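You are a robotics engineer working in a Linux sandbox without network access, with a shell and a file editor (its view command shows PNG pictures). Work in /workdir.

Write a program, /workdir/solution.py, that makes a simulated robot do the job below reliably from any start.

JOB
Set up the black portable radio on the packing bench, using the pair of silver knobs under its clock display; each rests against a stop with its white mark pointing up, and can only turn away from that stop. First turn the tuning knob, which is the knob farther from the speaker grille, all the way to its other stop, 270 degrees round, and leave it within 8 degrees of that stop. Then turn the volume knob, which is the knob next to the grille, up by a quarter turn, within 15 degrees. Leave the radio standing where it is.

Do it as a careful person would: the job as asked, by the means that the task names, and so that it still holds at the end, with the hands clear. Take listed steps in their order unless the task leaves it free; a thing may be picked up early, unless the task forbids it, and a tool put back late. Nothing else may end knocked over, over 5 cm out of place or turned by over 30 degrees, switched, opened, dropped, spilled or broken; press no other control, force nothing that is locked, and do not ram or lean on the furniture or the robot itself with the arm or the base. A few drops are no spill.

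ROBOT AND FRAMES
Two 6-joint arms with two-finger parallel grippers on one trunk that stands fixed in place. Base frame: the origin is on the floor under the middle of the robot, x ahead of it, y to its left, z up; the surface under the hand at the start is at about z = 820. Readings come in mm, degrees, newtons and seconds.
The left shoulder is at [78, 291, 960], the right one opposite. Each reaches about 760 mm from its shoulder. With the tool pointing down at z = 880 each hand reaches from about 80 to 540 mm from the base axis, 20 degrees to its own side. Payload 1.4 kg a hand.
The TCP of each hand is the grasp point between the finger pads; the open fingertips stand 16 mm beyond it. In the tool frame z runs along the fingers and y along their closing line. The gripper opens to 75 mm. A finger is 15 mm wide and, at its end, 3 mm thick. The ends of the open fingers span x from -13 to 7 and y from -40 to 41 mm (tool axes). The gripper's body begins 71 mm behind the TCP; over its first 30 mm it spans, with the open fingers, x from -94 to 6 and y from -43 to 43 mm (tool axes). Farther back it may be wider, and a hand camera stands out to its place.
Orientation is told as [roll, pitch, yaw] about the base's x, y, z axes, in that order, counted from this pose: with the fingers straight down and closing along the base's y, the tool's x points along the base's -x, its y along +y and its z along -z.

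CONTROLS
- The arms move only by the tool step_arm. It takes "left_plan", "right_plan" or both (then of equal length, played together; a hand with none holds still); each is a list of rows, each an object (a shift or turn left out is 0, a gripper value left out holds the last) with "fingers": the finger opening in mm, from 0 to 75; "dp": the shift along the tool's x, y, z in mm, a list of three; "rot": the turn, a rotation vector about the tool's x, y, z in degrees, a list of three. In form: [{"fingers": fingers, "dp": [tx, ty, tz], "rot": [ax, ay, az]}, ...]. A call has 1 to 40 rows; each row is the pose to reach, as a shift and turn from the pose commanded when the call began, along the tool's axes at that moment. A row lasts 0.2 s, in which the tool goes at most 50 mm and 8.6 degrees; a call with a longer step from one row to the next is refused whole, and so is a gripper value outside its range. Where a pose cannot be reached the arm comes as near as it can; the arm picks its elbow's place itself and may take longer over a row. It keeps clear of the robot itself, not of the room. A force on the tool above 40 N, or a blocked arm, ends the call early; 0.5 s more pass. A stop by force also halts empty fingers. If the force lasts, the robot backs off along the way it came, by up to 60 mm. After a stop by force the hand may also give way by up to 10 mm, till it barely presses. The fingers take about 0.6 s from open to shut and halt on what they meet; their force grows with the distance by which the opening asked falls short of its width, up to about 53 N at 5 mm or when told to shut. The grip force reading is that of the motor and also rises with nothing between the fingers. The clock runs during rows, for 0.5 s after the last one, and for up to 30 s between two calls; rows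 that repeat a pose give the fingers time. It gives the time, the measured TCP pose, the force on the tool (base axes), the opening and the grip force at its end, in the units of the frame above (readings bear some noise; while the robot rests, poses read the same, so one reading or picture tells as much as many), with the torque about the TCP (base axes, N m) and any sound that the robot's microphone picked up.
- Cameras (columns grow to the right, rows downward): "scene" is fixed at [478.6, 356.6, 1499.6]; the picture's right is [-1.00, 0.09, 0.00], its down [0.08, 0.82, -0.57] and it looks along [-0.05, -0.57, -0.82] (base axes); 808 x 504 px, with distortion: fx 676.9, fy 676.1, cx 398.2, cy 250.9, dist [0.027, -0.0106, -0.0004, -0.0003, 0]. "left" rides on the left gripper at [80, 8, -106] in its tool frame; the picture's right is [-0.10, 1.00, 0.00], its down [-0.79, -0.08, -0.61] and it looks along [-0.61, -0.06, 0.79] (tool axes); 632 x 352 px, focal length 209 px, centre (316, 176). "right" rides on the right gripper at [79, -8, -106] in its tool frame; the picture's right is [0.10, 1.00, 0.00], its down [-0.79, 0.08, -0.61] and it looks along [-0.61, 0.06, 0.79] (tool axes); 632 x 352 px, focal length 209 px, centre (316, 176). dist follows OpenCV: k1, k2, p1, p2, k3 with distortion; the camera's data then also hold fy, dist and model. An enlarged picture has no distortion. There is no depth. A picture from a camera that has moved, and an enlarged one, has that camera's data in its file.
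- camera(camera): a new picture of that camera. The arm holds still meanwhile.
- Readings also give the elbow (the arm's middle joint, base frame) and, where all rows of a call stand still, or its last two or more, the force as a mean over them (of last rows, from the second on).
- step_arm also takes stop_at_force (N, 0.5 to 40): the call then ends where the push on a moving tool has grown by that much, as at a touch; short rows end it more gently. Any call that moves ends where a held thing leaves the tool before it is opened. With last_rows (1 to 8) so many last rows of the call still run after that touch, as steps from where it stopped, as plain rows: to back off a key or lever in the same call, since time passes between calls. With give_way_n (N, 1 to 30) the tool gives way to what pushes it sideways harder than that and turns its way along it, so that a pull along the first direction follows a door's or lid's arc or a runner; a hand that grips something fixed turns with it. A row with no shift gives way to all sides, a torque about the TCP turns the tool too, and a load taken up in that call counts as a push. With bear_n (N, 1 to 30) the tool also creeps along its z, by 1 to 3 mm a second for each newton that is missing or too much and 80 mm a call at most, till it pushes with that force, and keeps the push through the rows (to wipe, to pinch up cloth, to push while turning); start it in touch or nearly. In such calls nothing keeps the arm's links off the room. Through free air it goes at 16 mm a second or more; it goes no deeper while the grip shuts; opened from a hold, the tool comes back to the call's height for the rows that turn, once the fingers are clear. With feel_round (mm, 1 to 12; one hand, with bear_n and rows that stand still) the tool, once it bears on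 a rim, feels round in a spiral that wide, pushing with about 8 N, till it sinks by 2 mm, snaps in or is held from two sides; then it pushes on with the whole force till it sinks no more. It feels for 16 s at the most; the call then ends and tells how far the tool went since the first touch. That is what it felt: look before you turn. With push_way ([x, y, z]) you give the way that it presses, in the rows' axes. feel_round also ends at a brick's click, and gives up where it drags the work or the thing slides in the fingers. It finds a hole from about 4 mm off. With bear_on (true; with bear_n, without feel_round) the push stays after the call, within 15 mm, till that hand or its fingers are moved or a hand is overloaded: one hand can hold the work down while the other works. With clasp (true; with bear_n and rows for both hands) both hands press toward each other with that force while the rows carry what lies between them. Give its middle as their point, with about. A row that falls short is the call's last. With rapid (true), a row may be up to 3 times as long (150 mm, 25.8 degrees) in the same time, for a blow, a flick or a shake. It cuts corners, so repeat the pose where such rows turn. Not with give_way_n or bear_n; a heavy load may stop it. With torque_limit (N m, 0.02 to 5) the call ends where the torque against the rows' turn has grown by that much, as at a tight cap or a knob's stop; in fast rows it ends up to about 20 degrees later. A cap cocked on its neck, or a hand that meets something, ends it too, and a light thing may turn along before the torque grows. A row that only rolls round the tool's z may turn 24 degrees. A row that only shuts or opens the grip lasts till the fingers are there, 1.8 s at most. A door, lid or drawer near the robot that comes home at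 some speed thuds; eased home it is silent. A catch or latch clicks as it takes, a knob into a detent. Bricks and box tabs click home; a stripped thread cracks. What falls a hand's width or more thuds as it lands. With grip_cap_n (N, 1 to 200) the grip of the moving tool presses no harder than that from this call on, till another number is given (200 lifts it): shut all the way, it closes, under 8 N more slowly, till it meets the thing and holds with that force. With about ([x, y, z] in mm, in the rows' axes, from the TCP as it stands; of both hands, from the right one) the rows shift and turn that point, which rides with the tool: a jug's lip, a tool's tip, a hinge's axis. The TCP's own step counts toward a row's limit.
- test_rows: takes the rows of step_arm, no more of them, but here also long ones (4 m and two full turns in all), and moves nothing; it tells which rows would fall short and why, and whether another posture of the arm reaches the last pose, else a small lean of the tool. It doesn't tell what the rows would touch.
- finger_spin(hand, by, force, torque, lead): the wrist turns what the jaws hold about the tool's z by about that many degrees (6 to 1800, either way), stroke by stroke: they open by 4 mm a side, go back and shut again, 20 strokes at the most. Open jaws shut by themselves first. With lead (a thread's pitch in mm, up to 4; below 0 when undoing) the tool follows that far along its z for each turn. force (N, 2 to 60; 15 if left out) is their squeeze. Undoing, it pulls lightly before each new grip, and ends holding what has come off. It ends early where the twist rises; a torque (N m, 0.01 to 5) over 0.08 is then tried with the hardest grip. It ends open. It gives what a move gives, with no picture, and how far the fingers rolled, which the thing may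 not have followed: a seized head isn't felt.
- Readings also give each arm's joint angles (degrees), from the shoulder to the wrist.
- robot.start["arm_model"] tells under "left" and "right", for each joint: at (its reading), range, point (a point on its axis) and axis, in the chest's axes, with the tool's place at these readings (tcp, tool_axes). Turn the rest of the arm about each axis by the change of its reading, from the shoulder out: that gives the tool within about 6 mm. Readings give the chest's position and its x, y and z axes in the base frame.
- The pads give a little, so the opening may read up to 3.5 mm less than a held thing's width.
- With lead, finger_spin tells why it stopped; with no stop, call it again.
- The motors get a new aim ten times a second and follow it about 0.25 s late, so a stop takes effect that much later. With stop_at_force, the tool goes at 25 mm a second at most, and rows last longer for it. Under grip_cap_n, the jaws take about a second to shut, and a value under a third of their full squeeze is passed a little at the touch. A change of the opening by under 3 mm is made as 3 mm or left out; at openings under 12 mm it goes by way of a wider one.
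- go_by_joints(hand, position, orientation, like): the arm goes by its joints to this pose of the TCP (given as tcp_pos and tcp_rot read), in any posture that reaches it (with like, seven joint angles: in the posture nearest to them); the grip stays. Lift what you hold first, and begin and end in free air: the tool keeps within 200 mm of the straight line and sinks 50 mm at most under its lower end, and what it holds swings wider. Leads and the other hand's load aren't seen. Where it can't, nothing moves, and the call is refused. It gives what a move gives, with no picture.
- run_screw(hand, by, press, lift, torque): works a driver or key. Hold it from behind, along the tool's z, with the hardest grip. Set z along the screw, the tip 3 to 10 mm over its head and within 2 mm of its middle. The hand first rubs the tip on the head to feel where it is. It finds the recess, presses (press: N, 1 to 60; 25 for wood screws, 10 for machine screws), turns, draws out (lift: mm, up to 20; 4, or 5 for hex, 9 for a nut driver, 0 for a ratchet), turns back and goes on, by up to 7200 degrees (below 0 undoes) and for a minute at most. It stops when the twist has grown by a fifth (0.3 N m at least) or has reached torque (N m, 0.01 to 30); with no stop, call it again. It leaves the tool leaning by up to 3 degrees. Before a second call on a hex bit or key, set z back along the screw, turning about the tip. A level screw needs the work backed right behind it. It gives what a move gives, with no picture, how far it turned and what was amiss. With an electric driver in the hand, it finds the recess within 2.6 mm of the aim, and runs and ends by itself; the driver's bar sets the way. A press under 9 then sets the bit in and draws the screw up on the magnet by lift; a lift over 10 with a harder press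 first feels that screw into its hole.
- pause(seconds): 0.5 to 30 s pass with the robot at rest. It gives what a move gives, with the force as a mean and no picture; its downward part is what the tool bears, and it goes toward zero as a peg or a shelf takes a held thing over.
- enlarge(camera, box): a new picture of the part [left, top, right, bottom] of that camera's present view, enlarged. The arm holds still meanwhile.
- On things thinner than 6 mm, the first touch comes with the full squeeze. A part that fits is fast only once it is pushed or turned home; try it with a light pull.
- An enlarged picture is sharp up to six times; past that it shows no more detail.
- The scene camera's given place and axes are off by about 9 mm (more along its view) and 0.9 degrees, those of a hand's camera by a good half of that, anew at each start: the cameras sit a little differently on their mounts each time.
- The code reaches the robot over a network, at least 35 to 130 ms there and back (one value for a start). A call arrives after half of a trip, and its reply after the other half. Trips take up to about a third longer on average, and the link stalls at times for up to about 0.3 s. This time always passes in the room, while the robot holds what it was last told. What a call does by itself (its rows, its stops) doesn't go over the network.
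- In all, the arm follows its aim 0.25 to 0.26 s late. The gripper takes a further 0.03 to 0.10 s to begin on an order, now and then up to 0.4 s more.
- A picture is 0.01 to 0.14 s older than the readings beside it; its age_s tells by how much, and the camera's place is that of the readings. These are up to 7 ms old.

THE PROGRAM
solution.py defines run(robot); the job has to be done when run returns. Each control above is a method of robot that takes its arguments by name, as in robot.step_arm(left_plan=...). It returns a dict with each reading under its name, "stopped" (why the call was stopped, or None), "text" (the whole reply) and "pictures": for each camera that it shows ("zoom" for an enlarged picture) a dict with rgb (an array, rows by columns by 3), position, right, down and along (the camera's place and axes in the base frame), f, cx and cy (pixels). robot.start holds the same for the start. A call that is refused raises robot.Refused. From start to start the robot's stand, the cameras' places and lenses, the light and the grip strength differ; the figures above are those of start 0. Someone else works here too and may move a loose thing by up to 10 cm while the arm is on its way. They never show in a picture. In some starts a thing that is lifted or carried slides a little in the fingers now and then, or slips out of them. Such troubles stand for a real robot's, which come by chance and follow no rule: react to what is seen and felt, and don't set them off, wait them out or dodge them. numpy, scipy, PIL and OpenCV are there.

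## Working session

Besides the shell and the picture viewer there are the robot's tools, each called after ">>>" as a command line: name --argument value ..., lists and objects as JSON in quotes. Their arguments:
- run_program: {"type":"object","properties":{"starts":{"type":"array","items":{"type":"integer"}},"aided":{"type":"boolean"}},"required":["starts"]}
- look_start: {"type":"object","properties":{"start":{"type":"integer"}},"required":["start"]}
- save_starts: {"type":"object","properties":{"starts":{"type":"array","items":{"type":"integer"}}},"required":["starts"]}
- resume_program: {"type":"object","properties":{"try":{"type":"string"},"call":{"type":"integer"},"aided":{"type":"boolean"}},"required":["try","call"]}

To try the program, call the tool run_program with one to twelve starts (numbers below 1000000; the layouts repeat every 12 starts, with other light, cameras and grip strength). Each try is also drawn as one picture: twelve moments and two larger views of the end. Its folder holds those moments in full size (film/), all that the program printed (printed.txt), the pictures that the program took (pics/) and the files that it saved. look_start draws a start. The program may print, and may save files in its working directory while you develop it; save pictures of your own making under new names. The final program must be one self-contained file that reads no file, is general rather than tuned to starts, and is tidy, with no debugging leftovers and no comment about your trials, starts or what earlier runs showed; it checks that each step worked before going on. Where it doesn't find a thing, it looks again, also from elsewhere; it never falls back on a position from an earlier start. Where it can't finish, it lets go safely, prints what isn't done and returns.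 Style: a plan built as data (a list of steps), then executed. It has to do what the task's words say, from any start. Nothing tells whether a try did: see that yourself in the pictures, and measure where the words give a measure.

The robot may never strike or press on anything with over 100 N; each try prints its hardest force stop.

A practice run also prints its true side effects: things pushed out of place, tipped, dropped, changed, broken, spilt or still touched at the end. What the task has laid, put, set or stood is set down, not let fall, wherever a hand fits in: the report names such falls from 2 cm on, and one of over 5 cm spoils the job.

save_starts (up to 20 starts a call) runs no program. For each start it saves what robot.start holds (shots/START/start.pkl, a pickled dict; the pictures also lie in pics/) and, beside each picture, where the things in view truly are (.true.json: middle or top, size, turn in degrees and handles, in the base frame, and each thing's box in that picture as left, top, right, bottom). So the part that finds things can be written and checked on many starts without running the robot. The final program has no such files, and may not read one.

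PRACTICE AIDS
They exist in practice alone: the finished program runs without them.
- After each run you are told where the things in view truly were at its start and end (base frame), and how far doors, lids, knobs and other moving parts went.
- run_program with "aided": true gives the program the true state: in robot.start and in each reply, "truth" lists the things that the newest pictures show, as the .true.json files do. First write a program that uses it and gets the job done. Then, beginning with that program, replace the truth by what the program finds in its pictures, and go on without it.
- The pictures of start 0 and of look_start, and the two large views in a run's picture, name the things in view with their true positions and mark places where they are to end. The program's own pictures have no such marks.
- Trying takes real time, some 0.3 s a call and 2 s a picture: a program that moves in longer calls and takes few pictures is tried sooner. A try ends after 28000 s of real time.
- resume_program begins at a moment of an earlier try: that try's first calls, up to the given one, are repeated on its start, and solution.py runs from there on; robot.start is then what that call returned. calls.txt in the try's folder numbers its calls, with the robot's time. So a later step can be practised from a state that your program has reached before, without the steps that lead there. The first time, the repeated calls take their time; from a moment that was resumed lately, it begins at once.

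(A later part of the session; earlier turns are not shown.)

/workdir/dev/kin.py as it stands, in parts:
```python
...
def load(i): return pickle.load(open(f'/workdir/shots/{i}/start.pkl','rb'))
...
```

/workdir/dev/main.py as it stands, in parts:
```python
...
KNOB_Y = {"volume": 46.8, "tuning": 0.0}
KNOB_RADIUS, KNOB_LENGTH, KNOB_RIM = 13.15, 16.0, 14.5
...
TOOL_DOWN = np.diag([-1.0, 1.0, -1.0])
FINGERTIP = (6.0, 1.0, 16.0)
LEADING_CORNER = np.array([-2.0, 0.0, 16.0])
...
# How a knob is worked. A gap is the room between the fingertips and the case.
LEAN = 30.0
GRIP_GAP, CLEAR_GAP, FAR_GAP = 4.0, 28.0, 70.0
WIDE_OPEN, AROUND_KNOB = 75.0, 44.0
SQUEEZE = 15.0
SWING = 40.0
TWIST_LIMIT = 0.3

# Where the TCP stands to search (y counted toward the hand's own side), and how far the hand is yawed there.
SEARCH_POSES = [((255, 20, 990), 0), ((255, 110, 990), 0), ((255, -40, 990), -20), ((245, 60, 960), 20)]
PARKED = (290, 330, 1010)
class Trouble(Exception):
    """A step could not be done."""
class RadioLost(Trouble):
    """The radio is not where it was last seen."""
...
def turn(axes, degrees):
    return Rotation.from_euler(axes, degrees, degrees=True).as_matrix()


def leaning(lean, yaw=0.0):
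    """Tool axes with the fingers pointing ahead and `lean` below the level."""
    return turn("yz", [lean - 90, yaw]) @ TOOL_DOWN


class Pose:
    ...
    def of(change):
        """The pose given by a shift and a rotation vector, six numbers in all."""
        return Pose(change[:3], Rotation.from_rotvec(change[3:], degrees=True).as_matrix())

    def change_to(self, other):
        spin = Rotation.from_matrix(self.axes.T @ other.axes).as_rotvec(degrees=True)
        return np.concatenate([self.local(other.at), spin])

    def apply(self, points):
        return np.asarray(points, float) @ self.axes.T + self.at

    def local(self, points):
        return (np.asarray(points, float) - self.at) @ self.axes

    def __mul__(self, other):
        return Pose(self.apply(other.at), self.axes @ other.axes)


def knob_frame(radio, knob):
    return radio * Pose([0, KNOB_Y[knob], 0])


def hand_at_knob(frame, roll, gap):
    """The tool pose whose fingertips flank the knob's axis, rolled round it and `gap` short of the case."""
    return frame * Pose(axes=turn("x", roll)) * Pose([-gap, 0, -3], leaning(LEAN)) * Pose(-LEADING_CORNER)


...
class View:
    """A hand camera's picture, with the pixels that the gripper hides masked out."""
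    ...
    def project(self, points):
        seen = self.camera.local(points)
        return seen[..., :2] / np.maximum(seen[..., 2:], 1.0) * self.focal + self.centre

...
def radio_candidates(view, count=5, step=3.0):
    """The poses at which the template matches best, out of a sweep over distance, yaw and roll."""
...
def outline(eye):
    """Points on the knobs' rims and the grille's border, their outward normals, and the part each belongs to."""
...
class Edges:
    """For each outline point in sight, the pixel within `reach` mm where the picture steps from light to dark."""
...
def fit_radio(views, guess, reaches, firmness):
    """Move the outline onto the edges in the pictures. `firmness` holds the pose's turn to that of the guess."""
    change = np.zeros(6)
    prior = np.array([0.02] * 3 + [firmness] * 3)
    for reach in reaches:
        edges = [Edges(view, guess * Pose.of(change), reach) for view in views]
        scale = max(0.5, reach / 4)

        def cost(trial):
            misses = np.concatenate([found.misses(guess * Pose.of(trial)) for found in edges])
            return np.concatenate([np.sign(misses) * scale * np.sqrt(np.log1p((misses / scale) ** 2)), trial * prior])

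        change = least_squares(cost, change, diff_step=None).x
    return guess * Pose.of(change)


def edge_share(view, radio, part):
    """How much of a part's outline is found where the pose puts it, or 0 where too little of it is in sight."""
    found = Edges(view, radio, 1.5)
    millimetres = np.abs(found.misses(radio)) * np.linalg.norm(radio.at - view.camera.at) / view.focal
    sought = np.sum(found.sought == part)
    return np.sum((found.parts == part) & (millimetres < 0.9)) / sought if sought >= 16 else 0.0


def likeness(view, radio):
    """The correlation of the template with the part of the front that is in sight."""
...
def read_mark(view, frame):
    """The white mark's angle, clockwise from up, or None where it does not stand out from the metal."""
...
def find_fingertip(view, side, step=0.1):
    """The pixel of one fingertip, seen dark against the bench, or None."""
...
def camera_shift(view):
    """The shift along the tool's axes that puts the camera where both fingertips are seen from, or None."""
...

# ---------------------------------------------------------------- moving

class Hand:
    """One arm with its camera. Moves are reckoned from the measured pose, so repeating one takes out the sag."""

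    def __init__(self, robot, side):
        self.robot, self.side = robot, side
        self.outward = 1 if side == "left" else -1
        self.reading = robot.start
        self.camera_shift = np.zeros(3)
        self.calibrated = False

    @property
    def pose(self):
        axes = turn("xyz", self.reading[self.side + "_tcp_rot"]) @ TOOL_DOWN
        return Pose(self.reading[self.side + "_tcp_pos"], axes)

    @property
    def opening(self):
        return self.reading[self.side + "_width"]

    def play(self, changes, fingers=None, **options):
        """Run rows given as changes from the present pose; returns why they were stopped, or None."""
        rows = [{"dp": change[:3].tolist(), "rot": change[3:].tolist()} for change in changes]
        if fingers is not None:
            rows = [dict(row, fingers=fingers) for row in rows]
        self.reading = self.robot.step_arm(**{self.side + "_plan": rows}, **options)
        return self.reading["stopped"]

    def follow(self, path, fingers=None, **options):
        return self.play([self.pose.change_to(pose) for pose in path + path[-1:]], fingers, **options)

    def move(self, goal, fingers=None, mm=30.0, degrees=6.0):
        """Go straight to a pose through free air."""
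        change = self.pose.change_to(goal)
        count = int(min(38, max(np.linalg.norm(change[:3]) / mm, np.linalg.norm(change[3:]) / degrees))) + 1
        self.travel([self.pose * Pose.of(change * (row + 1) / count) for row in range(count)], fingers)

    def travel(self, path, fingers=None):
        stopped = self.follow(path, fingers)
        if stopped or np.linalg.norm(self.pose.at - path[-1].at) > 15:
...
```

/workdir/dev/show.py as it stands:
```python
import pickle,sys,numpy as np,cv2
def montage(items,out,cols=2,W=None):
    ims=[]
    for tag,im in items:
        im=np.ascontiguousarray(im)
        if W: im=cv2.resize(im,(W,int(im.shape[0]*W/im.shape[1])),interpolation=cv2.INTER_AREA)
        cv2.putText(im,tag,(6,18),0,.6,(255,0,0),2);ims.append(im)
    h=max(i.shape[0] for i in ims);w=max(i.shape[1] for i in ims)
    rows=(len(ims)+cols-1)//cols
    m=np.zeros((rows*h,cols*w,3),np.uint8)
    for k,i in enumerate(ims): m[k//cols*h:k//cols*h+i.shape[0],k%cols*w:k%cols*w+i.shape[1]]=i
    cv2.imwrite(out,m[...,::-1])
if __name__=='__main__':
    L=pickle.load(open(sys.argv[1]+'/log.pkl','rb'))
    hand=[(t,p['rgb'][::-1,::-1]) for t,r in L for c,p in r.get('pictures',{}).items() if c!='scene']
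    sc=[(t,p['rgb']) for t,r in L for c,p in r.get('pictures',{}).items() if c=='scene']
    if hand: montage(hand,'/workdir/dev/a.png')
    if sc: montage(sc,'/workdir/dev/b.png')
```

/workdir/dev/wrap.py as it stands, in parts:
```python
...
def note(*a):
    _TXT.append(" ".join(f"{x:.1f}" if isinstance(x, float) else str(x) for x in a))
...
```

>>> run_program --starts '[1,6,8]' --aided true

```text
start 1: the program ran to its end; ended at 40 s after 61 calls; force stops 0; side effects: radio is still touched; picture: runs/005_start1/film.png
truly, at the start (base frame, mm): radio tuning knob middle [401.0, -49.0, 876.0], turned to 0.0 degrees (shut 0.0, open 270.0); radio volume knob middle [401.0, -2.0, 876.0], turned to 0.0 degrees (shut 0.0, open 270.0); radio middle [452.0, 50.0, 916.0], turned -90.0 degrees; tagging gun middle [422.0, -420.0, 835.0], turned -70.0 degrees; tagging gun trigger middle [380.0, -416.0, 835.0], slid to -0.0 (shut 0.0, open 14.0); belt buckle middle [620.0, -70.0, 824.0], turned -55.0 degrees; belt buckle middle [620.0, 50.0, 824.0], turned -69.0 degrees; belt buckle middle [620.0, -10.0, 824.0], turned -62.0 degrees; belt pack middle [620.0, 310.0, 831.0], turned -85.0 degrees; belt buckle middle [680.0, -70.0, 824.0], turned -76.0 degrees; belt buckle middle [680.0, 50.0, 824.0], turned -90.0 degrees; belt buckle middle [680.0, -10.0, 824.0], turned -83.0 degrees
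truly, at the end (base frame, mm): radio tuning knob middle [401.0, -49.0, 876.0], turned to 0.0 degrees (shut 0.0, open 270.0); radio volume knob middle [401.0, -2.0, 876.0], turned to 0.0 degrees (shut 0.0, open 270.0); radio middle [452.0, 50.0, 916.0], turned -90.0 degrees; belt buckle middle [620.0, -70.0, 824.0], turned -55.0 degrees; belt buckle middle [620.0, -10.0, 824.0], turned -62.0 degrees; belt buckle middle [620.0, 50.0, 824.0], turned -69.0 degrees; belt buckle middle [680.0, -70.0, 824.0], turned -76.0 degrees; belt buckle middle [680.0, -10.0, 824.0], turned -83.0 degrees; belt buckle middle [680.0, 50.0, 824.0], turned -90.0 degrees; tagging gun middle [422.0, -420.0, 835.0], turned -70.0 degrees; tagging gun trigger middle [380.0, -416.0, 835.0], slid to -0.0 (shut 0.0, open 14.0); belt pack middle [620.0, 310.0, 831.0], turned -85.0 degrees; belt pack middle [620.0, 490.0, 831.0], turned -94.0 degrees
truly, parts that move: radio tuning knob turns from 0 (shut) to 270 (open) degrees: 0 at the start, 0 to 0 on the way, 0 at the end; radio volume knob turns from 0 (shut) to 270 (open) degrees: 0 at the start, 0 to 0 on the way, 0 at the end; tagging gun trigger slides from 0 (shut) to 14 (open) mm: -0 at the start, -0 to -0 on the way, -0 at the end

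start 6: the program ran to its end; ended at 33 s after 39 calls; force stops 0; side effects: none; picture: runs/005_start6/film.png
truly, at the start (base frame, mm): radio tuning knob middle [501.0, -49.0, 876.0], turned to 0.0 degrees (shut 0.0, open 270.0); radio volume knob middle [501.0, -2.0, 876.0], turned to 0.0 degrees (shut 0.0, open 270.0); radio middle [552.0, 50.0, 916.0], turned -90.0 degrees; tagging gun middle [522.0, -420.0, 835.0], turned -70.0 degrees; tagging gun trigger middle [480.0, -416.0, 835.0], slid to -0.0 (shut 0.0, open 14.0); belt buckle middle [720.0, 50.0, 824.0], turned -69.0 degrees
truly, at the end (base frame, mm): radio tuning knob middle [501.0, -49.0, 876.0], turned to 0.0 degrees (shut 0.0, open 270.0); radio volume knob middle [501.0, -2.0, 876.0], turned to 0.0 degrees (shut 0.0, open 270.0); radio middle [552.0, 50.0, 916.0], turned -90.0 degrees; belt buckle middle [720.0, -70.0, 824.0], turned -55.0 degrees; belt buckle middle [720.0, -10.0, 824.0], turned -62.0 degrees; belt buckle middle [720.0, 50.0, 824.0], turned -69.0 degrees; belt buckle middle [780.0, -70.0, 824.0], turned -76.0 degrees; belt buckle middle [780.0, -10.0, 824.0], turned -83.0 degrees; belt buckle middle [780.0, 50.0, 824.0], turned -90.0 degrees; tagging gun middle [522.0, -420.0, 835.0], turned -70.0 degrees; belt pack middle [720.0, 310.0, 831.0], turned -85.0 degrees
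truly, parts that move: radio tuning knob turns from 0 (shut) to 270 (open) degrees: 0 at the start, 0 to 0 on the way, 0 at the end; radio volume knob turns from 0 (shut) to 270 (open) degrees: 0 at the start, 0 to 0 on the way, 0 at the end; tagging gun trigger slides from 0 (shut) to 14 (open) mm: -0 at the start, -0 to -0 on the way, -0 at the end
Traceback (most recent call last):
  File "solution.py", line 508, in run
    _run(_Spy(robot))
    ~~~~^^^^^^^^^^^^^
  File "solution.py", line 470, in run
    job.settle(CLEAR_GAP,2.5); job.settle(10,2.0)
                               ~~~~~~~~~~^^^^^^^^
  File "solution.py", line 418, in settle
    self.track(self.knob)
    ~~~~~~~~~~^^^^^^^^^^^
  File "solution.py", line 392, in track
    raise RadioLost("the radio went out of sight")
<run_path>.RadioLost: the radio went out of sight

start 8: the program ran to its end; ended at 28 s after 30 calls; force stops 0; side effects: none; picture: runs/005_start8/film.png
truly, at the start (base frame, mm): radio tuning knob middle [451.0, 1.0, 876.0], turned to 0.0 degrees (shut 0.0, open 270.0); radio volume knob middle [451.0, 48.0, 876.0], turned to 0.0 degrees (shut 0.0, open 270.0); radio middle [502.0, 100.0, 916.0], turned -90.0 degrees; tagging gun middle [473.0, -370.0, 835.0], turned -70.0 degrees; tagging gun trigger middle [431.0, -366.0, 835.0], slid to -0.0 (shut 0.0, open 14.0); belt buckle middle [670.0, 100.0, 824.0], turned -69.0 degrees; belt buckle middle [670.0, 40.0, 824.0], turned -62.0 degrees; belt buckle middle [670.0, -20.0, 824.0], turned -55.0 degrees
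truly, at the end (base frame, mm): radio tuning knob middle [451.0, 1.0, 876.0], turned to 0.0 degrees (shut 0.0, open 270.0); radio volume knob middle [451.0, 48.0, 876.0], turned to 0.0 degrees (shut 0.0, open 270.0); radio middle [502.0, 100.0, 916.0], turned -90.0 degrees; belt buckle middle [670.0, -20.0, 824.0], turned -55.0 degrees; belt buckle middle [670.0, 40.0, 824.0], turned -62.0 degrees; belt buckle middle [670.0, 100.0, 824.0], turned -69.0 degrees; belt buckle middle [730.0, -20.0, 824.0], turned -76.0 degrees; belt buckle middle [730.0, 40.0, 824.0], turned -83.0 degrees; belt buckle middle [730.0, 100.0, 824.0], turned -90.0 degrees; tagging gun middle [473.0, -370.0, 835.0], turned -70.0 degrees; tagging gun trigger middle [431.0, -366.0, 835.0], slid to -0.0 (shut 0.0, open 14.0); belt pack middle [670.0, 360.0, 831.0], turned -85.0 degrees
truly, parts that move: radio tuning knob turns from 0 (shut) to 270 (open) degrees: 0 at the start, 0 to 0 on the way, 0 at the end; radio volume knob turns from 0 (shut) to 270 (open) degrees: 0 at the start, 0 to 0 on the way, 0 at the end; tagging gun trigger slides from 0 (shut) to 14 (open) mm: -0 at the start, -0 to -0 on the way, -0 at the end
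Traceback (most recent call last):
  File "solution.py", line 508, in run
    _run(_Spy(robot))
    ~~~~^^^^^^^^^^^^^
  File "solution.py", line 470, in run
    job.settle(CLEAR_GAP,2.5); job.settle(10,2.0)
                               ~~~~~~~~~~^^^^^^^^
  File "solution.py", line 418, in settle
    self.track(self.knob)
    ~~~~~~~~~~^^^^^^^^^^^
  File "solution.py", line 392, in track
    raise RadioLost("the radio went out of sight")
<run_path>.RadioLost: the radio went out of sight
```

```bash
cd /workdir; grep -E "GAP|shift|track|#.* t" runs/005_start1/notes.txt | tail -27| cut -c1-110; for s in 6 8; do grep -E "shift|track|miss" runs/005_start$s/notes.txt | cut -c1-150; done
cat > dev/replay.py <<'E'
import sys,pickle,numpy as np,cv2
sys.path.insert(0,'/workdir/dev')
from show import montage
import main
from main import *
np.set_printoptions(precision=2,suppress=True,linewidth=170)
def log(run): return pickle.load(open(f'/workdir/runs/{run}/log.pkl','rb'))
def view(L,i,shift=np.zeros(3)):
    n,kw,r=L[i];side=kw['camera'];last=[x[2] for x in L[:i] if side+'_tcp_pos' in x[2]][-1]
    p=list(r['pictures'].values())[0]
    hand=Pose(last[side+'_tcp_pos'],turn('xyz',last[side+'_tcp_rot'])@TOOL_DOWN)
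    axes=Rotation.from_matrix(np.array([p[n] for n in("right","down","along")]).T).as_matrix()
    return View(p,Pose(p['position']+hand.axes@shift,axes),hand,last[side+'_width'])
def draw(v,radio=None,reach=1.5,z=1,crop=None):
    im=v.rgb.copy();im[v.clear==0]=im[v.clear==0]*.8+[0,0,40]
    im=cv2.resize(im.clip(0,255).astype('u1'),None,fx=z,fy=z,interpolation=cv2.INTER_CUBIC)
    if radio is not None:
        for q in v.project(radio.apply(outline(radio.local(v.camera.at))[0])): cv2.circle(im,tuple(np.round((q+.5)*z-.5).astype(int).tolist()),1,(0,255,0),-1)
        for q in Edges(v,radio,reach).pixels: cv2.circle(im,tuple(np.round((q+.5)*z-.5).astype(int).tolist()),1,(255,0,0),-1)
    if crop: im=im[crop[1]*z:crop[3]*z,crop[0]*z:crop[2]*z]
    return im[::-1,::-1]
def eul(R): return Rotation.from_matrix(R).as_euler('xyz',degrees=True)
E
cd dev; python3 - <<'E'
from replay import *
items=[]
for run in ('005_start1','005_start6','005_start8'):
    L=log(run)
    z=[i for i,x in enumerate(L) if x[0]=='enlarge'][1:4]
    vs=[view(L,i) for i in z]
    px=[[find_fingertip(v,s) for s in(-1,1)] for v in vs]
    def f(x): return np.concatenate([v.project(v.hand.apply(np.array([FINGERTIP[0],s*(v.opening/2+x[3]),16])-x[:3]))-p for v,pp in zip(vs,px) for s,p in zip((-1,1),pp) if p is not None])
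    r=least_squares(f,np.zeros(4));print(run,[v.opening for v in vs],r.x,r.fun)
    if run!='005_start1':
        i=[i for i,x in enumerate(L) if x[0]=='camera'][-1]
        items.append((run,draw(view(L,i,r.x[:3]),z=3,crop=(200,90,480,290))))
montage(items,'a.png')
E
```

```text
#35 t30.1 r n2  p [391.2, -50.3, 878.0] F [-0.2, -0.9, 0.1] T [-0.01, 0.05, -0.06] w 39.6 0.1    || [452.0, 50
track tuning 15 [414.9 -49.2 875.6] [ 1.2  0.1 -2.1] [1.  0.8 0.7] None
GAP [-8.8 -0.3 -3.7]
#38 t31.4 r n2  p [393.1, -51.4, 877.5] F [-2.9, -0.9, 1.4] T [-0.02, 0.09, -0.06] w 39.6 0.1    || [452.0, 50
track tuning 15 [414.7 -49.1 875.6] [ 1.2  0.1 -2.1] [0.9 0.7 0.7] 359.2
GAP [-6.6 -1.5 -4.1]
#41 t32.6 r n2  p [394.1, -51.1, 877.0] F [-3.0, -2.0, 0.8] T [0.01, -0.03, -0.08] w 39.6 0.2    || [452.0, 50
track tuning 15 [414.9 -49.2 875.5] [ 1.2  0.1 -2.2] [0.9 0.8 0.7] 359.4
GAP [-5.9 -1.  -4.6]
#44 t33.8 r n2  p [394.3, -51.8, 874.6] F [-3.6, -1.2, 0.7] T [-0.02, 0.01, -0.11] w 39.6 0.1    || [452.0, 50
track tuning 15 [415.3 -49.3 875.6] [ 1.2  0.1 -2.2] [0.9 0.7 0.7] None
GAP [-6.  -1.6 -7.1]
#47 t35.1 r n2  p [394.4, -52.2, 873.1] F [-3.1, -1.6, 0.8] T [0.01, 0.0, -0.12] w 39.6 0.0    || [452.0, 50.0
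track tuning 15 [415.3 -49.6 875.5] [ 1.2  0.1 -2.2] [0.8 0.7 0.7] None
GAP [-6.  -1.8 -8.6]
#50 t36.3 r n2  p [394.3, -51.9, 872.0] F [-5.4, -1.1, 1.4] T [0.06, -0.05, -0.15] w 39.6 0.0    || [452.0, 50
track tuning 15 [415.2 -49.5 875.6] [ 1.2  0.1 -2.3] [0.9 0.7 0.7] None
GAP [-6.1 -1.5 -9.9]
#53 t37.6 r n2  p [394.5, -53.0, 869.5] F [-6.1, -2.5, 0.3] T [0.04, 0.0, -0.11] w 39.6 0.0    || [452.0, 50.0
track tuning 15 [415.3 -49.7 875.5] [ 1.2  0.1 -2.3] [0.8 0.8 0.7] None
GAP [ -5.9  -2.5 -12.4]
#56 t38.8 r n2  p [394.7, -53.2, 867.4] F [-5.3, -0.7, 0.3] T [0.13, -0.09, -0.19] w 39.6 0.2    || [452.0, 50
track tuning 15 [415.4 -49.6 875.5] [ 1.2  0.1 -2.4] [0.9 0.8 0.7] None
GAP [ -6.   -2.8 -14.6]
#59 t40.1 r n2  p [395.0, -53.1, 866.8] F [-7.2, -1.2, 0.2] T [0.1, -0.06, -0.12] w 39.6 0.2    || [452.0, 50.
track tuning 15 [415.6 -49.9 875.6] [ 1.2  0.1 -2.3] [0.9 0.8 0.7] None
GAP [ -5.9  -2.3 -15.4]
shift [-3.1 -4.4  6.7]
track tuning 0 [514.1 -54.  865.4] [-3.9  2.2  2.7] [1.  1.  0.8] 359.3
track tuning 15 [520.3 -52.2 863.3] [-4.3  1.3  1.9] [0.8 1.  0.8] 359.0
  miss 28.0 [10.5  4.6  3. ]
track tuning 15 [520.2 -52.1 864. ] [-4.3  1.3  1.8] [0.8 0.9 0.8] 359.7
  miss 28.0 [0.  0.6 1.7]
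track tuning 15 [524.4 -53.  864.2] [-4.2  1.7  4.9] [0.9 0.7 0.7] 353.5
  miss 10 [ 3.8 -4.8 -2.5]
track tuning 15 [521.9 -53.1 864.3] [-4.1  2.3  2.9] [0.9 0.6 0.7] 357.4
  miss 10 [-1.3  0.5  2.5]
track tuning 15 [519.6 -52.1 864.5] [-4.2  1.2  1.9] [0.9 0.6 0.8] 358.3
  miss 10 [-3.4  3.4  2.6]
track tuning 15 [519.  -51.3 864.8] [-4.3  1.4  2. ] [0.7 0.6 0.7] 359.5
  miss 10 [-3.4  1.2  0. ]
    self.track(self.knob)
  File "solution.py", line 392, in track
shift [1.8 4.8 1.7]
track tuning 0 [462.2   2.9 878.4] [ 1.6  0.5 -1.7] [1.  1.  0.8] 359.1
track tuning 15 [464.    1.4 879.1] [ 2.2  0.4 -1.5] [0.9 0.9 0.7] 359.9
  miss 28.0 [5.8 1.  5.5]
track tuning 15 [463.8   1.5 879.6] [ 2.3  0.3 -1.5] [0.9 0.8 0.7] 359.7
  miss 28.0 [-0.1 -0.7  1.2]
track tuning 15 [464.2   1.8 879.4] [ 2.2  0.3 -1.4] [0.6 0.6 0.7] 359.8
  miss 10 [ 2.   0.8 -0.2]
    self.track(self.knob)
  File "solution.py", line 392, in track
005_start1 [75.0, 45.1, 15.0] [-1.79  0.5   4.63 -0.05] [ 0.91 -2.    3.61 -0.83  5.29  1.15  0.16  1.14 -6.23  0.17 -3.73  0.38]
005_start6 [75.0, 45.0, 15.0] [-2.16 -4.45  5.67  1.44] [-0.15  1.04  0.09  1.9   0.59 -1.7  -0.18 -0.85 -0.36 -0.36]
005_start8 [74.9, 45.0, 15.1] [2.77 4.76 0.45 1.43] [-0.11  0.26 -0.05  0.68  0.13 -0.6  -0.1  -0.18  0.12 -0.16]
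```

View /workdir/dev/a.png

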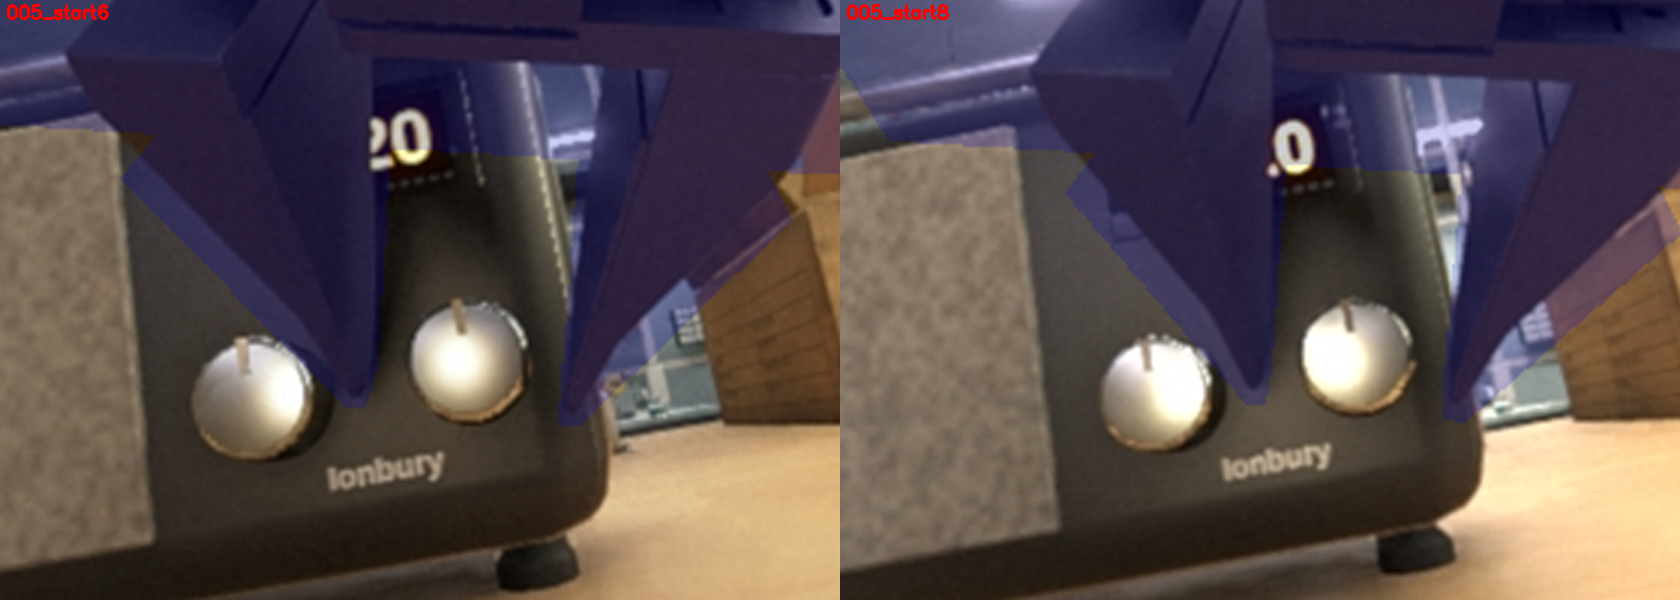

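```bash
cd /workdir/dev; python3 - <<'E'
from replay import *
items=[]
for run in ('005_start1','005_start6','005_start8'):
    L=log(run)
    z=[i for i,x in enumerate(L) if x[0]=='enlarge']
    for i in z[1:3]:
        v=view(L,i)
        for s in (-1,1):
            p=find_fingertip(v,s)
            if p is None: print(run,i,s,None);continue
            c=np.round(p).astype(int)
            im=cv2.resize(v.rgb[c[1]-20:c[1]+50,c[0]-35:c[0]+35].astype('u1'),None,fx=4,fy=4,interpolation=cv2.INTER_CUBIC)
            cv2.circle(im,tuple(((p-c+[35.5,20.5])*4).astype(int).tolist()),2,(255,0,0),-1)
            items.append(('',im))
    v=view(L,z[-1]);items.append(('',np.ascontiguousarray(v.rgb[36:316,176:456].astype('u1')[::-1,::-1])))
montage(items,'a.png',5)
E
```

```text
(no output)
```

View /workdir/dev/a.png

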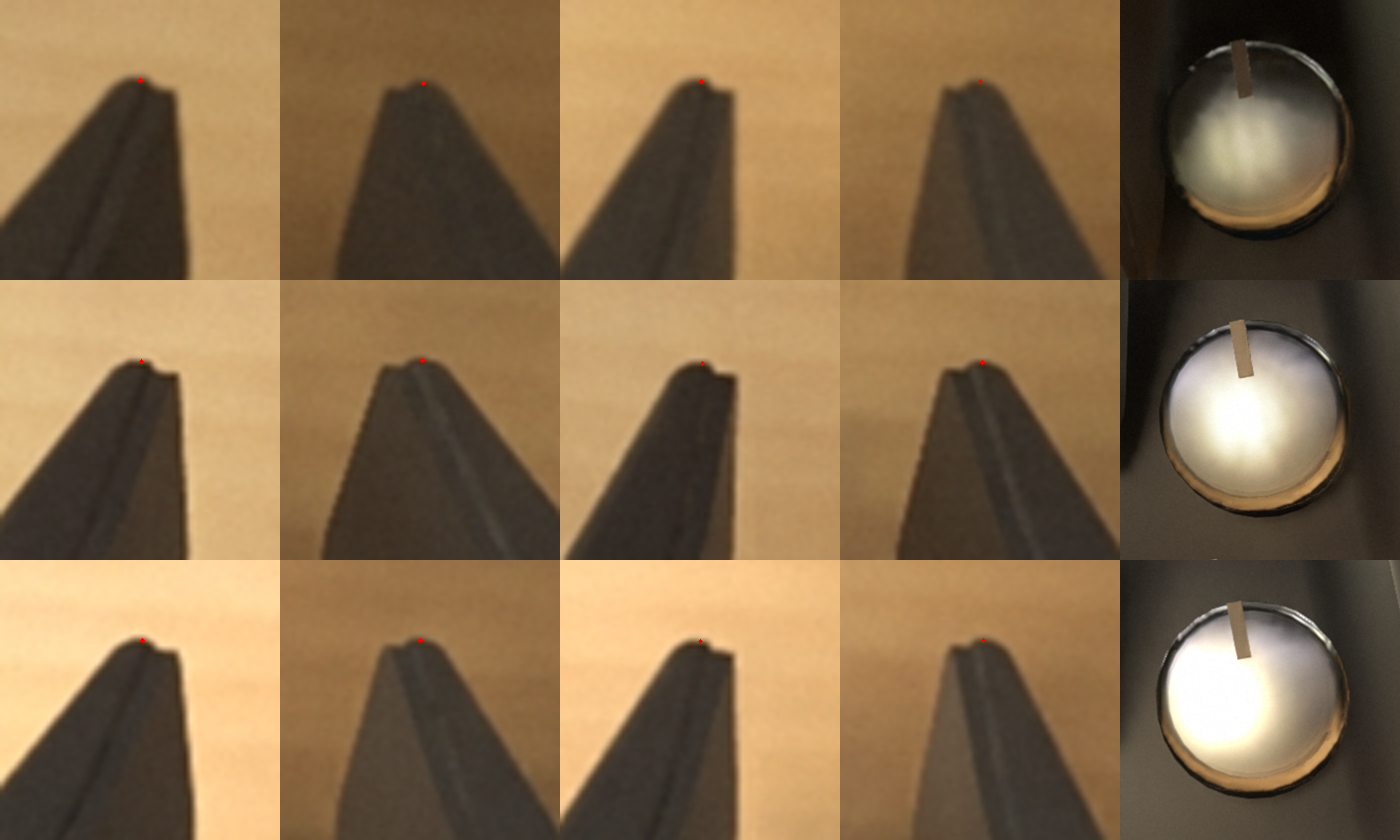

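```bash
cd /workdir; python3 - <<'E'
s=open('dev/main.py').read()
s=s.replace("FINGERTIP = (6.0, 1.0, 16.0)","FINGERTIP = (6.0, 1.5, 16.0)")
s=s.replace("change = least_squares(cost, change, diff_step=None).x","change = least_squares(cost, change).x")
s=s.replace("""LEAN = 30.0
GRIP_GAP, CLEAR_GAP, FAR_GAP = 4.0, 28.0, 70.0
WIDE_OPEN, AROUND_KNOB = 75.0, 44.0
SQUEEZE = 15.0
SWING = 40.0
TWIST_LIMIT = 0.3
""","""LEAN = 28.0
GRIP_GAP, CLEAR_GAP, FAR_GAP = 3.0, 30.0, 65.0
WIDE_OPEN, AROUND_KNOB = 75.0, 41.0
SQUEEZE = 15.0
TWIST_LIMIT = 0.3
# The fingers widen upward, so the hand rolls mostly away from the neighbouring knob.
ROLL_RANGE = {"tuning": (-10.0, 48.0), "volume": (-38.0, 10.0)}
""")
i=s.index("# ---------------------------------------------------------------- moving")
s=s[:i]+'''# ---------------------------------------------------------------- moving

class Hand:
    """One arm with its camera. `aim` is the pose last commanded; `trim` makes up for the soft joints' sag."""

    def __init__(self, robot, side):
        self.robot, self.side = robot, side
        self.outward = 1 if side == "left" else -1
        self.reading = robot.start
        self.aim = self.pose
        self.trim = np.zeros(3)
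        self.camera_shift = np.zeros(3)
        self.calibrated = False

    @property
    def pose(self):
        axes = turn("xyz", self.reading[self.side + "_tcp_rot"]) @ TOOL_DOWN
        return Pose(self.reading[self.side + "_tcp_pos"], axes)

    @property
    def opening(self):
        return self.reading[self.side + "_width"]

    def command(self, aims, fingers=None, **options):
        """Run one row for each aim; returns why the rows ended early, or None."""
        changes = [self.aim.change_to(aim) for aim in aims]
        rows = [{"dp": change[:3].tolist(), "rot": change[3:].tolist()} for change in changes]
        if fingers is not None:
            rows = [dict(row, fingers=fingers) for row in rows]
        self.reading = self.robot.step_arm(**{self.side + "_plan": rows}, **options)
        ended = self.reading["stopped"] or ("out of reach" if "out of reach" in self.reading["text"] else None)
        self.aim = self.pose.shifted(self.trim) if ended else aims[-1]
        return ended

    def follow(self, path, fingers=None, **options):
        return self.command([pose.shifted(self.trim) for pose in path + path[-1:]], fingers, **options)

    def travel(self, path, fingers=None):
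        ended = self.follow(path, fingers)
        if ended:
            raise Trouble(f"the {self.side} hand did not get where it was sent ({ended})")

    def move(self, goal, fingers=None, mm=30.0, degrees=6.0):
        """Go straight to a pose through free air, in rows of at most that length."""
        start = self.aim.shifted(-self.trim)
        change = start.change_to(goal)
        count = int(min(38, max(np.linalg.norm(change[:3]) / mm, np.linalg.norm(change[3:]) / degrees))) + 1
        self.travel([start * Pose.of(change * (row + 1) / count) for row in range(count)], fingers)

    def settle(self, goal, within):
        """Go to a pose slowly and trim the aim until the readings agree; returns the miss that is left."""
        for _ in range(4):
            self.move(goal, mm=7.0, degrees=3.0)
            miss = goal.at - self.pose.at
            note("  miss", miss, "trim", self.trim)
            if np.linalg.norm(miss) < within:
                break
            self.trim = np.clip(self.trim + 0.7 * miss, -9, 9)
        return np.linalg.norm(miss)

    def set_fingers(self, opening, **options):
        self.command([self.aim] * 2, opening, **options)

    def look(self, box=None):
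        if box is None:
            picture = self.robot.camera(camera=self.side)["pictures"][self.side]
        else:
            picture = self.robot.enlarge(camera=self.side, box=box)["pictures"]["zoom"]
        axes = Rotation.from_matrix(np.array([picture[name] for name in ("right", "down", "along")]).T).as_matrix()
        camera = Pose(picture["position"] + self.pose.axes @ self.camera_shift, axes)
        return View(picture, camera, self.pose, self.opening)

    def look_closely(self, wide, point, span):
        """An enlarged picture round a point of the wide view, `span` mm high."""
        height, width = wide.grey.shape
        half = min(span / 2 * wide.focal / np.linalg.norm(point - wide.camera.at), height / 2 - 1)
        half = np.array([half * width / height, half])
        middle = np.clip(wide.project(point), half, [width, height] - half)
        return self.look([int(edge) for edge in (*(middle - half), *(middle + half))])


# ---------------------------------------------------------------- the job

class Job:
    def __init__(self, robot):
        self.hands = {side: Hand(robot, side) for side in ("left", "right")}
        self.hand = self.hands["right"]
        self.radio = None
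        self.direction = {knob: 1 for knob in KNOB_Y}

    def park(self, hand):
        hand.move(Pose(np.multiply(PARKED, [1, hand.outward, 1]), TOOL_DOWN), WIDE_OPEN)

    def make_room(self):
        self.park(self.hands["left"])
        self.hand.move(Pose([250, -80, 1010], TOOL_DOWN))

    def find_radio(self):
        for place, yaw in SEARCH_POSES:
            outward = self.hand.outward
            self.hand.move(Pose(np.multiply(place, [1, outward, 1]), leaning(22, yaw * outward)), WIDE_OPEN)
            view = self.hand.look()
            for guess in radio_candidates(view):
                radio = fit_radio([view], guess, (10, 6, 3, 1.5), 0.05)
                if likeness(view, radio) > 0.6 and all(edge_share(view, radio, p) > 0.6 for p in (*KNOB_Y, "grille")):
                    self.radio = radio
                    return
        raise Trouble("the radio was not found")

    def calibrate_camera(self):
        for back, aside, lean in ((135, 20, 78), (135, -60, 72), (120, -130, 65)):
            self.hand.move(self.radio * Pose([-back, aside, 60], leaning(lean)), WIDE_OPEN)
            shift = camera_shift(self.hand.look([226, 112, 406, 212]))
            if shift is not None:
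                self.hand.camera_shift += shift
                note("shift", shift)
                return
        raise Trouble("the fingertips were not seen")

    def frame(self, knob):
        return self.radio * Pose([0, KNOB_Y[knob], 0])

    def observe(self, knob):
        """Look again and update the radio's pose; returns the angle of the knob's mark, or None."""
        wide = self.hand.look()
        for offset in ((0, 0), (8, 0), (-8, 0), (0, 8), (0, -8)):
            radio = fit_radio([wide], self.radio * Pose([0, *offset]), (9, 5, 3, 1.5), 1.0)
            if edge_share(wide, radio, knob) > 0.4 and likeness(wide, radio) > 0.5:
                break
        else:
            raise RadioLost("the radio went out of sight")
        close = self.hand.look_closely(wide, radio.apply([-KNOB_RIM, KNOB_Y[knob], 0]), 48)
        self.radio = fit_radio([wide, close], radio, (2, 1), 2.0)
        mark = read_mark(close, self.frame(knob))
        note("track", knob, self.radio.at, Rotation.from_matrix(self.radio.axes).as_euler("xyz", degrees=True),
             np.array([edge_share(wide, radio, knob), edge_share(close, self.radio, knob), edge_share(wide, self.radio, "grille"), likeness(wide, radio)]), "mark", mark)
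        return mark

    def inspect(self, knob):
        """Read a knob's mark from above, where the metal mirrors the bench and the white shows best."""
        self.hand.move(self.frame(knob) * Pose([-105, 0, 62], leaning(48)), WIDE_OPEN)
        return self.observe(knob)

    def arc(self, knob, start, end, gap, step, drift=np.zeros(3)):
        """Poses round the knob's axis, `step` degrees apart at most, that take up `drift` on the way."""
        shares = np.linspace(0, 1, int(abs(end - start) / step) + 2)[1:]
        return [hand_at_knob(self.frame(knob), start + (end - start) * share, gap).shifted(drift * share)
                for share in shares]

    def stroke(self, knob, start, end):
        """From a look at the end roll: swing back, grip, turn to the end roll, let go and draw back."""
        hand = self.hand
        at_end = self.frame(knob).at
        hand.travel(self.arc(knob, end, start, CLEAR_GAP, 6))
        self.observe(knob)
        drift = at_end - self.frame(knob).at
        note("drift", drift)
        hand.settle(hand_at_knob(self.frame(knob), start, CLEAR_GAP - 6), 2.5)
        hand.settle(hand_at_knob(self.frame(knob), start, GRIP_GAP), 1.8)
        hand.set_fingers(0, grip_cap_n=SQUEEZE)
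        hand.follow(self.arc(knob, start, end, GRIP_GAP, 3, drift), torque_limit=TWIST_LIMIT)
        hand.set_fingers(AROUND_KNOB)
        hand.move(hand.pose.shifted(self.radio.axes[:, 0] * (GRIP_GAP - CLEAR_GAP)), mm=10.0)
        return self.observe(knob)

    def set_knob(self, knob, goal):
        angle = self.inspect(knob)
        low, high = ROLL_RANGE[knob]
        count = int(np.ceil(goal / (high - low)))
        start, end = (low + high - goal / count) / 2, (low + high + goal / count) / 2
        self.hand.move(hand_at_knob(self.frame(knob), end, FAR_GAP), AROUND_KNOB)
        self.observe(knob)
        self.hand.move(hand_at_knob(self.frame(knob), end, CLEAR_GAP), mm=12.0)
        self.observe(knob)
        for _ in range(count):
            self.stroke(knob, start, end)
        self.hand.move(hand_at_knob(self.frame(knob), end, FAR_GAP))
        note("final", knob, self.inspect(knob))


def run(robot):
    job = Job(robot)
    job.make_room()
    job.find_radio()
    job.calibrate_camera()
    job.set_knob("tuning", 289)
    job.set_knob("volume", 90)
'''
s=s.replace('''def knob_frame(radio, knob):
    return radio * Pose([0, KNOB_Y[knob], 0])


''','')
s=s.replace('''    def __mul__(self, other):''','''    def shifted(self, shift):
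        return Pose(self.at + shift, self.axes)

    def __mul__(self, other):''')
open('dev/main.py','w').write(s)
E
cat > dev/e3.py <<'E'

def run(robot):
    job = Job(robot)
    job.make_room(); job.find_radio(); job.calibrate_camera()
    h=job.hand;k="tuning"
    job.inspect(k)
    h.move(hand_at_knob(job.frame(k),20,FAR_GAP),AROUND_KNOB)
    for roll in (20,-10):
        h.move(hand_at_knob(job.frame(k),roll,CLEAR_GAP),mm=10); job.observe(k)
        h.settle(hand_at_knob(job.frame(k),roll,24),2.5);h.settle(hand_at_knob(job.frame(k),roll,9),1.8)
        g=[]
        for gap in (7.5,6,4.5,3,1.5,0,-1.5,-3):
            h.move(hand_at_knob(job.frame(k),roll,gap))
            g.append(job.frame(k).local(h.pose.apply(LEADING_CORNER)))
        note("GAP",roll,-np.array(g)[:,0],np.array(g)[:,2])
        h.move(hand_at_knob(job.frame(k),roll,CLEAR_GAP),mm=10)
E
cat dev/main.py dev/e3.py dev/wrap.py > solution.py
```

```text
(no output)
```

>>> run_program --starts '[1,6,8]' --aided true

```text
start 1: the program ran to its end; ended at 44 s after 39 calls; force stops 0; side effects: none; picture: runs/006_start1/film.png
truly, at the start (base frame, mm): radio tuning knob middle [401.0, -49.0, 876.0], turned to 0.0 degrees (shut 0.0, open 270.0); radio volume knob middle [401.0, -2.0, 876.0], turned to 0.0 degrees (shut 0.0, open 270.0); radio middle [452.0, 50.0, 916.0], turned -90.0 degrees; tagging gun middle [422.0, -420.0, 835.0], turned -70.0 degrees; tagging gun trigger middle [380.0, -416.0, 835.0], slid to -0.0 (shut 0.0, open 14.0); belt buckle middle [620.0, -70.0, 824.0], turned -55.0 degrees; belt buckle middle [620.0, 50.0, 824.0], turned -69.0 degrees; belt buckle middle [620.0, -10.0, 824.0], turned -62.0 degrees; belt pack middle [620.0, 310.0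, 831.0], turned -85.0 degrees; belt buckle middle [680.0, -70.0, 824.0], turned -76.0 degrees; belt buckle middle [680.0, 50.0, 824.0], turned -90.0 degrees; belt buckle middle [680.0, -10.0, 824.0], turned -83.0 degrees
truly, at the end (base frame, mm): radio tuning knob middle [401.0, -49.0, 876.0], turned to 0.0 degrees (shut 0.0, open 270.0); radio volume knob middle [401.0, -2.0, 876.0], turned to 0.0 degrees (shut 0.0, open 270.0); radio middle [452.0, 50.0, 916.0], turned -90.0 degrees; belt buckle middle [620.0, -70.0, 824.0], turned -55.0 degrees; belt buckle middle [620.0, -10.0, 824.0], turned -62.0 degrees; belt buckle middle [620.0, 50.0, 824.0], turned -69.0 degrees; belt buckle middle [680.0, -70.0, 824.0], turned -76.0 degrees; belt buckle middle [680.0, -10.0, 824.0], turned -83.0 degrees; belt buckle middle [680.0, 50.0, 824.0], turned -90.0 degrees; tagging gun middle [422.0, -420.0, 835.0], turned -70.0 degrees; tagging gun trigger middle [380.0, -416.0, 835.0], slid to -0.0 (shut 0.0, open 14.0); belt pack middle [620.0, 310.0, 831.0], turned -85.0 degrees; belt pack middle [620.0, 490.0, 831.0], turned -94.0 degrees
truly, parts that move: radio tuning knob turns from 0 (shut) to 270 (open) degrees: 0 at the start, 0 to 0 on the way, 0 at the end; radio volume knob turns from 0 (shut) to 270 (open) degrees: 0 at the start, 0 to 0 on the way, 0 at the end; tagging gun trigger slides from 0 (shut) to 14 (open) mm: -0 at the start, -0 to -0 on the way, -0 at the end

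start 6: the program ran to its end; ended at 45 s after 40 calls; force stops 0; side effects: none; picture: runs/006_start6/film.png
truly, at the start (base frame, mm): radio tuning knob middle [501.0, -49.0, 876.0], turned to 0.0 degrees (shut 0.0, open 270.0); radio volume knob middle [501.0, -2.0, 876.0], turned to 0.0 degrees (shut 0.0, open 270.0); radio middle [552.0, 50.0, 916.0], turned -90.0 degrees; tagging gun middle [522.0, -420.0, 835.0], turned -70.0 degrees; tagging gun trigger middle [480.0, -416.0, 835.0], slid to -0.0 (shut 0.0, open 14.0); belt buckle middle [720.0, 50.0, 824.0], turned -69.0 degrees
truly, at the end (base frame, mm): radio tuning knob middle [501.0, -49.0, 876.0], turned to 0.0 degrees (shut 0.0, open 270.0); radio volume knob middle [501.0, -2.0, 876.0], turned to 0.0 degrees (shut 0.0, open 270.0); radio middle [552.0, 50.0, 916.0], turned -90.0 degrees; belt buckle middle [720.0, -70.0, 824.0], turned -55.0 degrees; belt buckle middle [720.0, -10.0, 824.0], turned -62.0 degrees; belt buckle middle [720.0, 50.0, 824.0], turned -69.0 degrees; belt buckle middle [780.0, -70.0, 824.0], turned -76.0 degrees; belt buckle middle [780.0, -10.0, 824.0], turned -83.0 degrees; belt buckle middle [780.0, 50.0, 824.0], turned -90.0 degrees; tagging gun middle [522.0, -420.0, 835.0], turned -70.0 degrees; belt pack middle [720.0, 310.0, 831.0], turned -85.0 degrees
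truly, parts that move: radio tuning knob turns from 0 (shut) to 270 (open) degrees: 0 at the start, 0 to 0 on the way, 0 at the end; radio volume knob turns from 0 (shut) to 270 (open) degrees: 0 at the start, 0 to 0 on the way, 0 at the end; tagging gun trigger slides from 0 (shut) to 14 (open) mm: -0 at the start, -0 to -0 on the way, -0 at the end

start 8: the program ran to its end; ended at 46 s after 40 calls; force stops 0; side effects: none; picture: runs/006_start8/film.png
truly, at the start (base frame, mm): radio tuning knob middle [451.0, 1.0, 876.0], turned to 0.0 degrees (shut 0.0, open 270.0); radio volume knob middle [451.0, 48.0, 876.0], turned to 0.0 degrees (shut 0.0, open 270.0); radio middle [502.0, 100.0, 916.0], turned -90.0 degrees; tagging gun middle [473.0, -370.0, 835.0], turned -70.0 degrees; tagging gun trigger middle [431.0, -366.0, 835.0], slid to -0.0 (shut 0.0, open 14.0); belt buckle middle [670.0, 100.0, 824.0], turned -69.0 degrees; belt buckle middle [670.0, 40.0, 824.0], turned -62.0 degrees; belt buckle middle [670.0, -20.0, 824.0], turned -55.0 degrees
truly, at the end (base frame, mm): radio tuning knob middle [451.0, 1.0, 876.0], turned to 0.0 degrees (shut 0.0, open 270.0); radio volume knob middle [451.0, 48.0, 876.0], turned to 0.0 degrees (shut 0.0, open 270.0); radio middle [502.0, 100.0, 916.0], turned -90.0 degrees; belt buckle middle [670.0, -20.0, 824.0], turned -55.0 degrees; belt buckle middle [670.0, 40.0, 824.0], turned -62.0 degrees; belt buckle middle [670.0, 100.0, 824.0], turned -69.0 degrees; belt buckle middle [730.0, -20.0, 824.0], turned -76.0 degrees; belt buckle middle [730.0, 40.0, 824.0], turned -83.0 degrees; belt buckle middle [730.0, 100.0, 824.0], turned -90.0 degrees; tagging gun middle [473.0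, -370.0, 835.0], turned -70.0 degrees; tagging gun trigger middle [431.0, -366.0, 835.0], slid to -0.0 (shut 0.0, open 14.0); belt pack middle [670.0, 360.0, 831.0], turned -85.0 degrees
truly, parts that move: radio tuning knob turns from 0 (shut) to 270 (open) degrees: 0 at the start, 0 to 0 on the way, 0 at the end; radio volume knob turns from 0 (shut) to 270 (open) degrees: 0 at the start, 0 to 0 on the way, 0 at the end; tagging gun trigger slides from 0 (shut) to 14 (open) mm: -0 at the start, -0 to -0 on the way, -0 at the end
```

```bash
cd /workdir; for s in 1 6 8; do grep -E "shift|track|GAP|Error|Trouble" runs/006_start$s/notes.txt | cut -c1-150; done; grep miss runs/006_start6/notes.txt
```

```text
shift [ 1.8  0.6 -0.8]
track tuning [413.1 -51.  878.1] [ 0.4 -0.1 -1.7] [0.9 1.  1.  0.8] mark 359.6
track tuning [413.4 -50.3 875.6] [ 1.3  0.2 -2.1] [1.  1.  1.  0.8] mark 359.5
GAP 20 [8.4 7.2 5.2 4.7 4.2 3.9 3.9 3.8] [-4.  -3.9 -4.1 -4.3 -5.  -5.8 -6.  -8.3]
track tuning [411.3 -47.9 878. ] [ 1.1 -0.6 -1.6] [1.  1.  1.  0.8] mark 359.6
GAP -10 [7.2 6.4 4.9 4.8 2.9 2.9 2.9 2.7] [-2.8 -2.7 -2.8 -2.8 -3.1 -3.4 -4.7 -5.9]
shift [-2.2 -4.4  5.2]
track tuning [512.3 -54.3 865.9] [-3.9  2.2  2.7] [1.  1.  1.  0.8] mark 359.4
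track tuning [518.8 -52.7 862.5] [-4.5  1.3  1.6] [0.8 0.9 1.  0.8] mark None
GAP 20 [7.  6.  4.  4.  3.9 3.8 3.7 3.7] [-0.4 -0.9  0.2 -1.7 -2.7 -5.4 -6.2 -8.8]
track tuning [517.8 -51.4 865.7] [-4.7  1.9  1.9] [0.9 1.  1.  0.8] mark None
GAP -10 [7.9 7.4 4.9 3.4 2.4 2.5 2.5 2.5] [-2.9 -3.  -3.1 -2.8 -4.  -4.7 -5.2 -7.6]
shift [2.9 4.3 0.6]
track tuning [460.5   2.4 878.4] [ 1.7  0.4 -1.6] [1.  1.  1.  0.8] mark 359.5
track tuning [462.5   0.9 878.9] [ 2.3  0.4 -1.4] [1.  0.9 1.  0.7] mark 359.7
GAP 20 [8.4 7.7 5.4 4.4 4.3 4.2 4.  4.1] [-3.1 -2.8 -2.6 -2.2 -2.1 -4.5 -5.6 -7.1]
track tuning [460.4   4.  878.9] [ 2.2 -0.  -1.2] [0.9 0.9 1.  0.7] mark 359.6
GAP -10 [8.2 6.  4.9 4.  2.4 2.5 2.5 2.4] [-3.7 -2.8 -2.9 -2.8 -1.9 -3.7 -4.7 -7.4]
  miss [3.3 0.4 0.3] trim [0. 0. 0.]
  miss [ 0.8 -0.5 -1.2] trim [2.3 0.3 0.2]
  miss [-0.6 -0.5 -1.5] trim [2.3 0.3 0.2]
  miss [-0.9 -0.8 -1.5] trim [2.3 0.3 0.2]
  miss [-1.  -0.5 -3.8] trim [2.3 0.3 0.2]
  miss [-0.7 -0.1 -1. ] trim [ 1.6 -0.1 -2.5]
```

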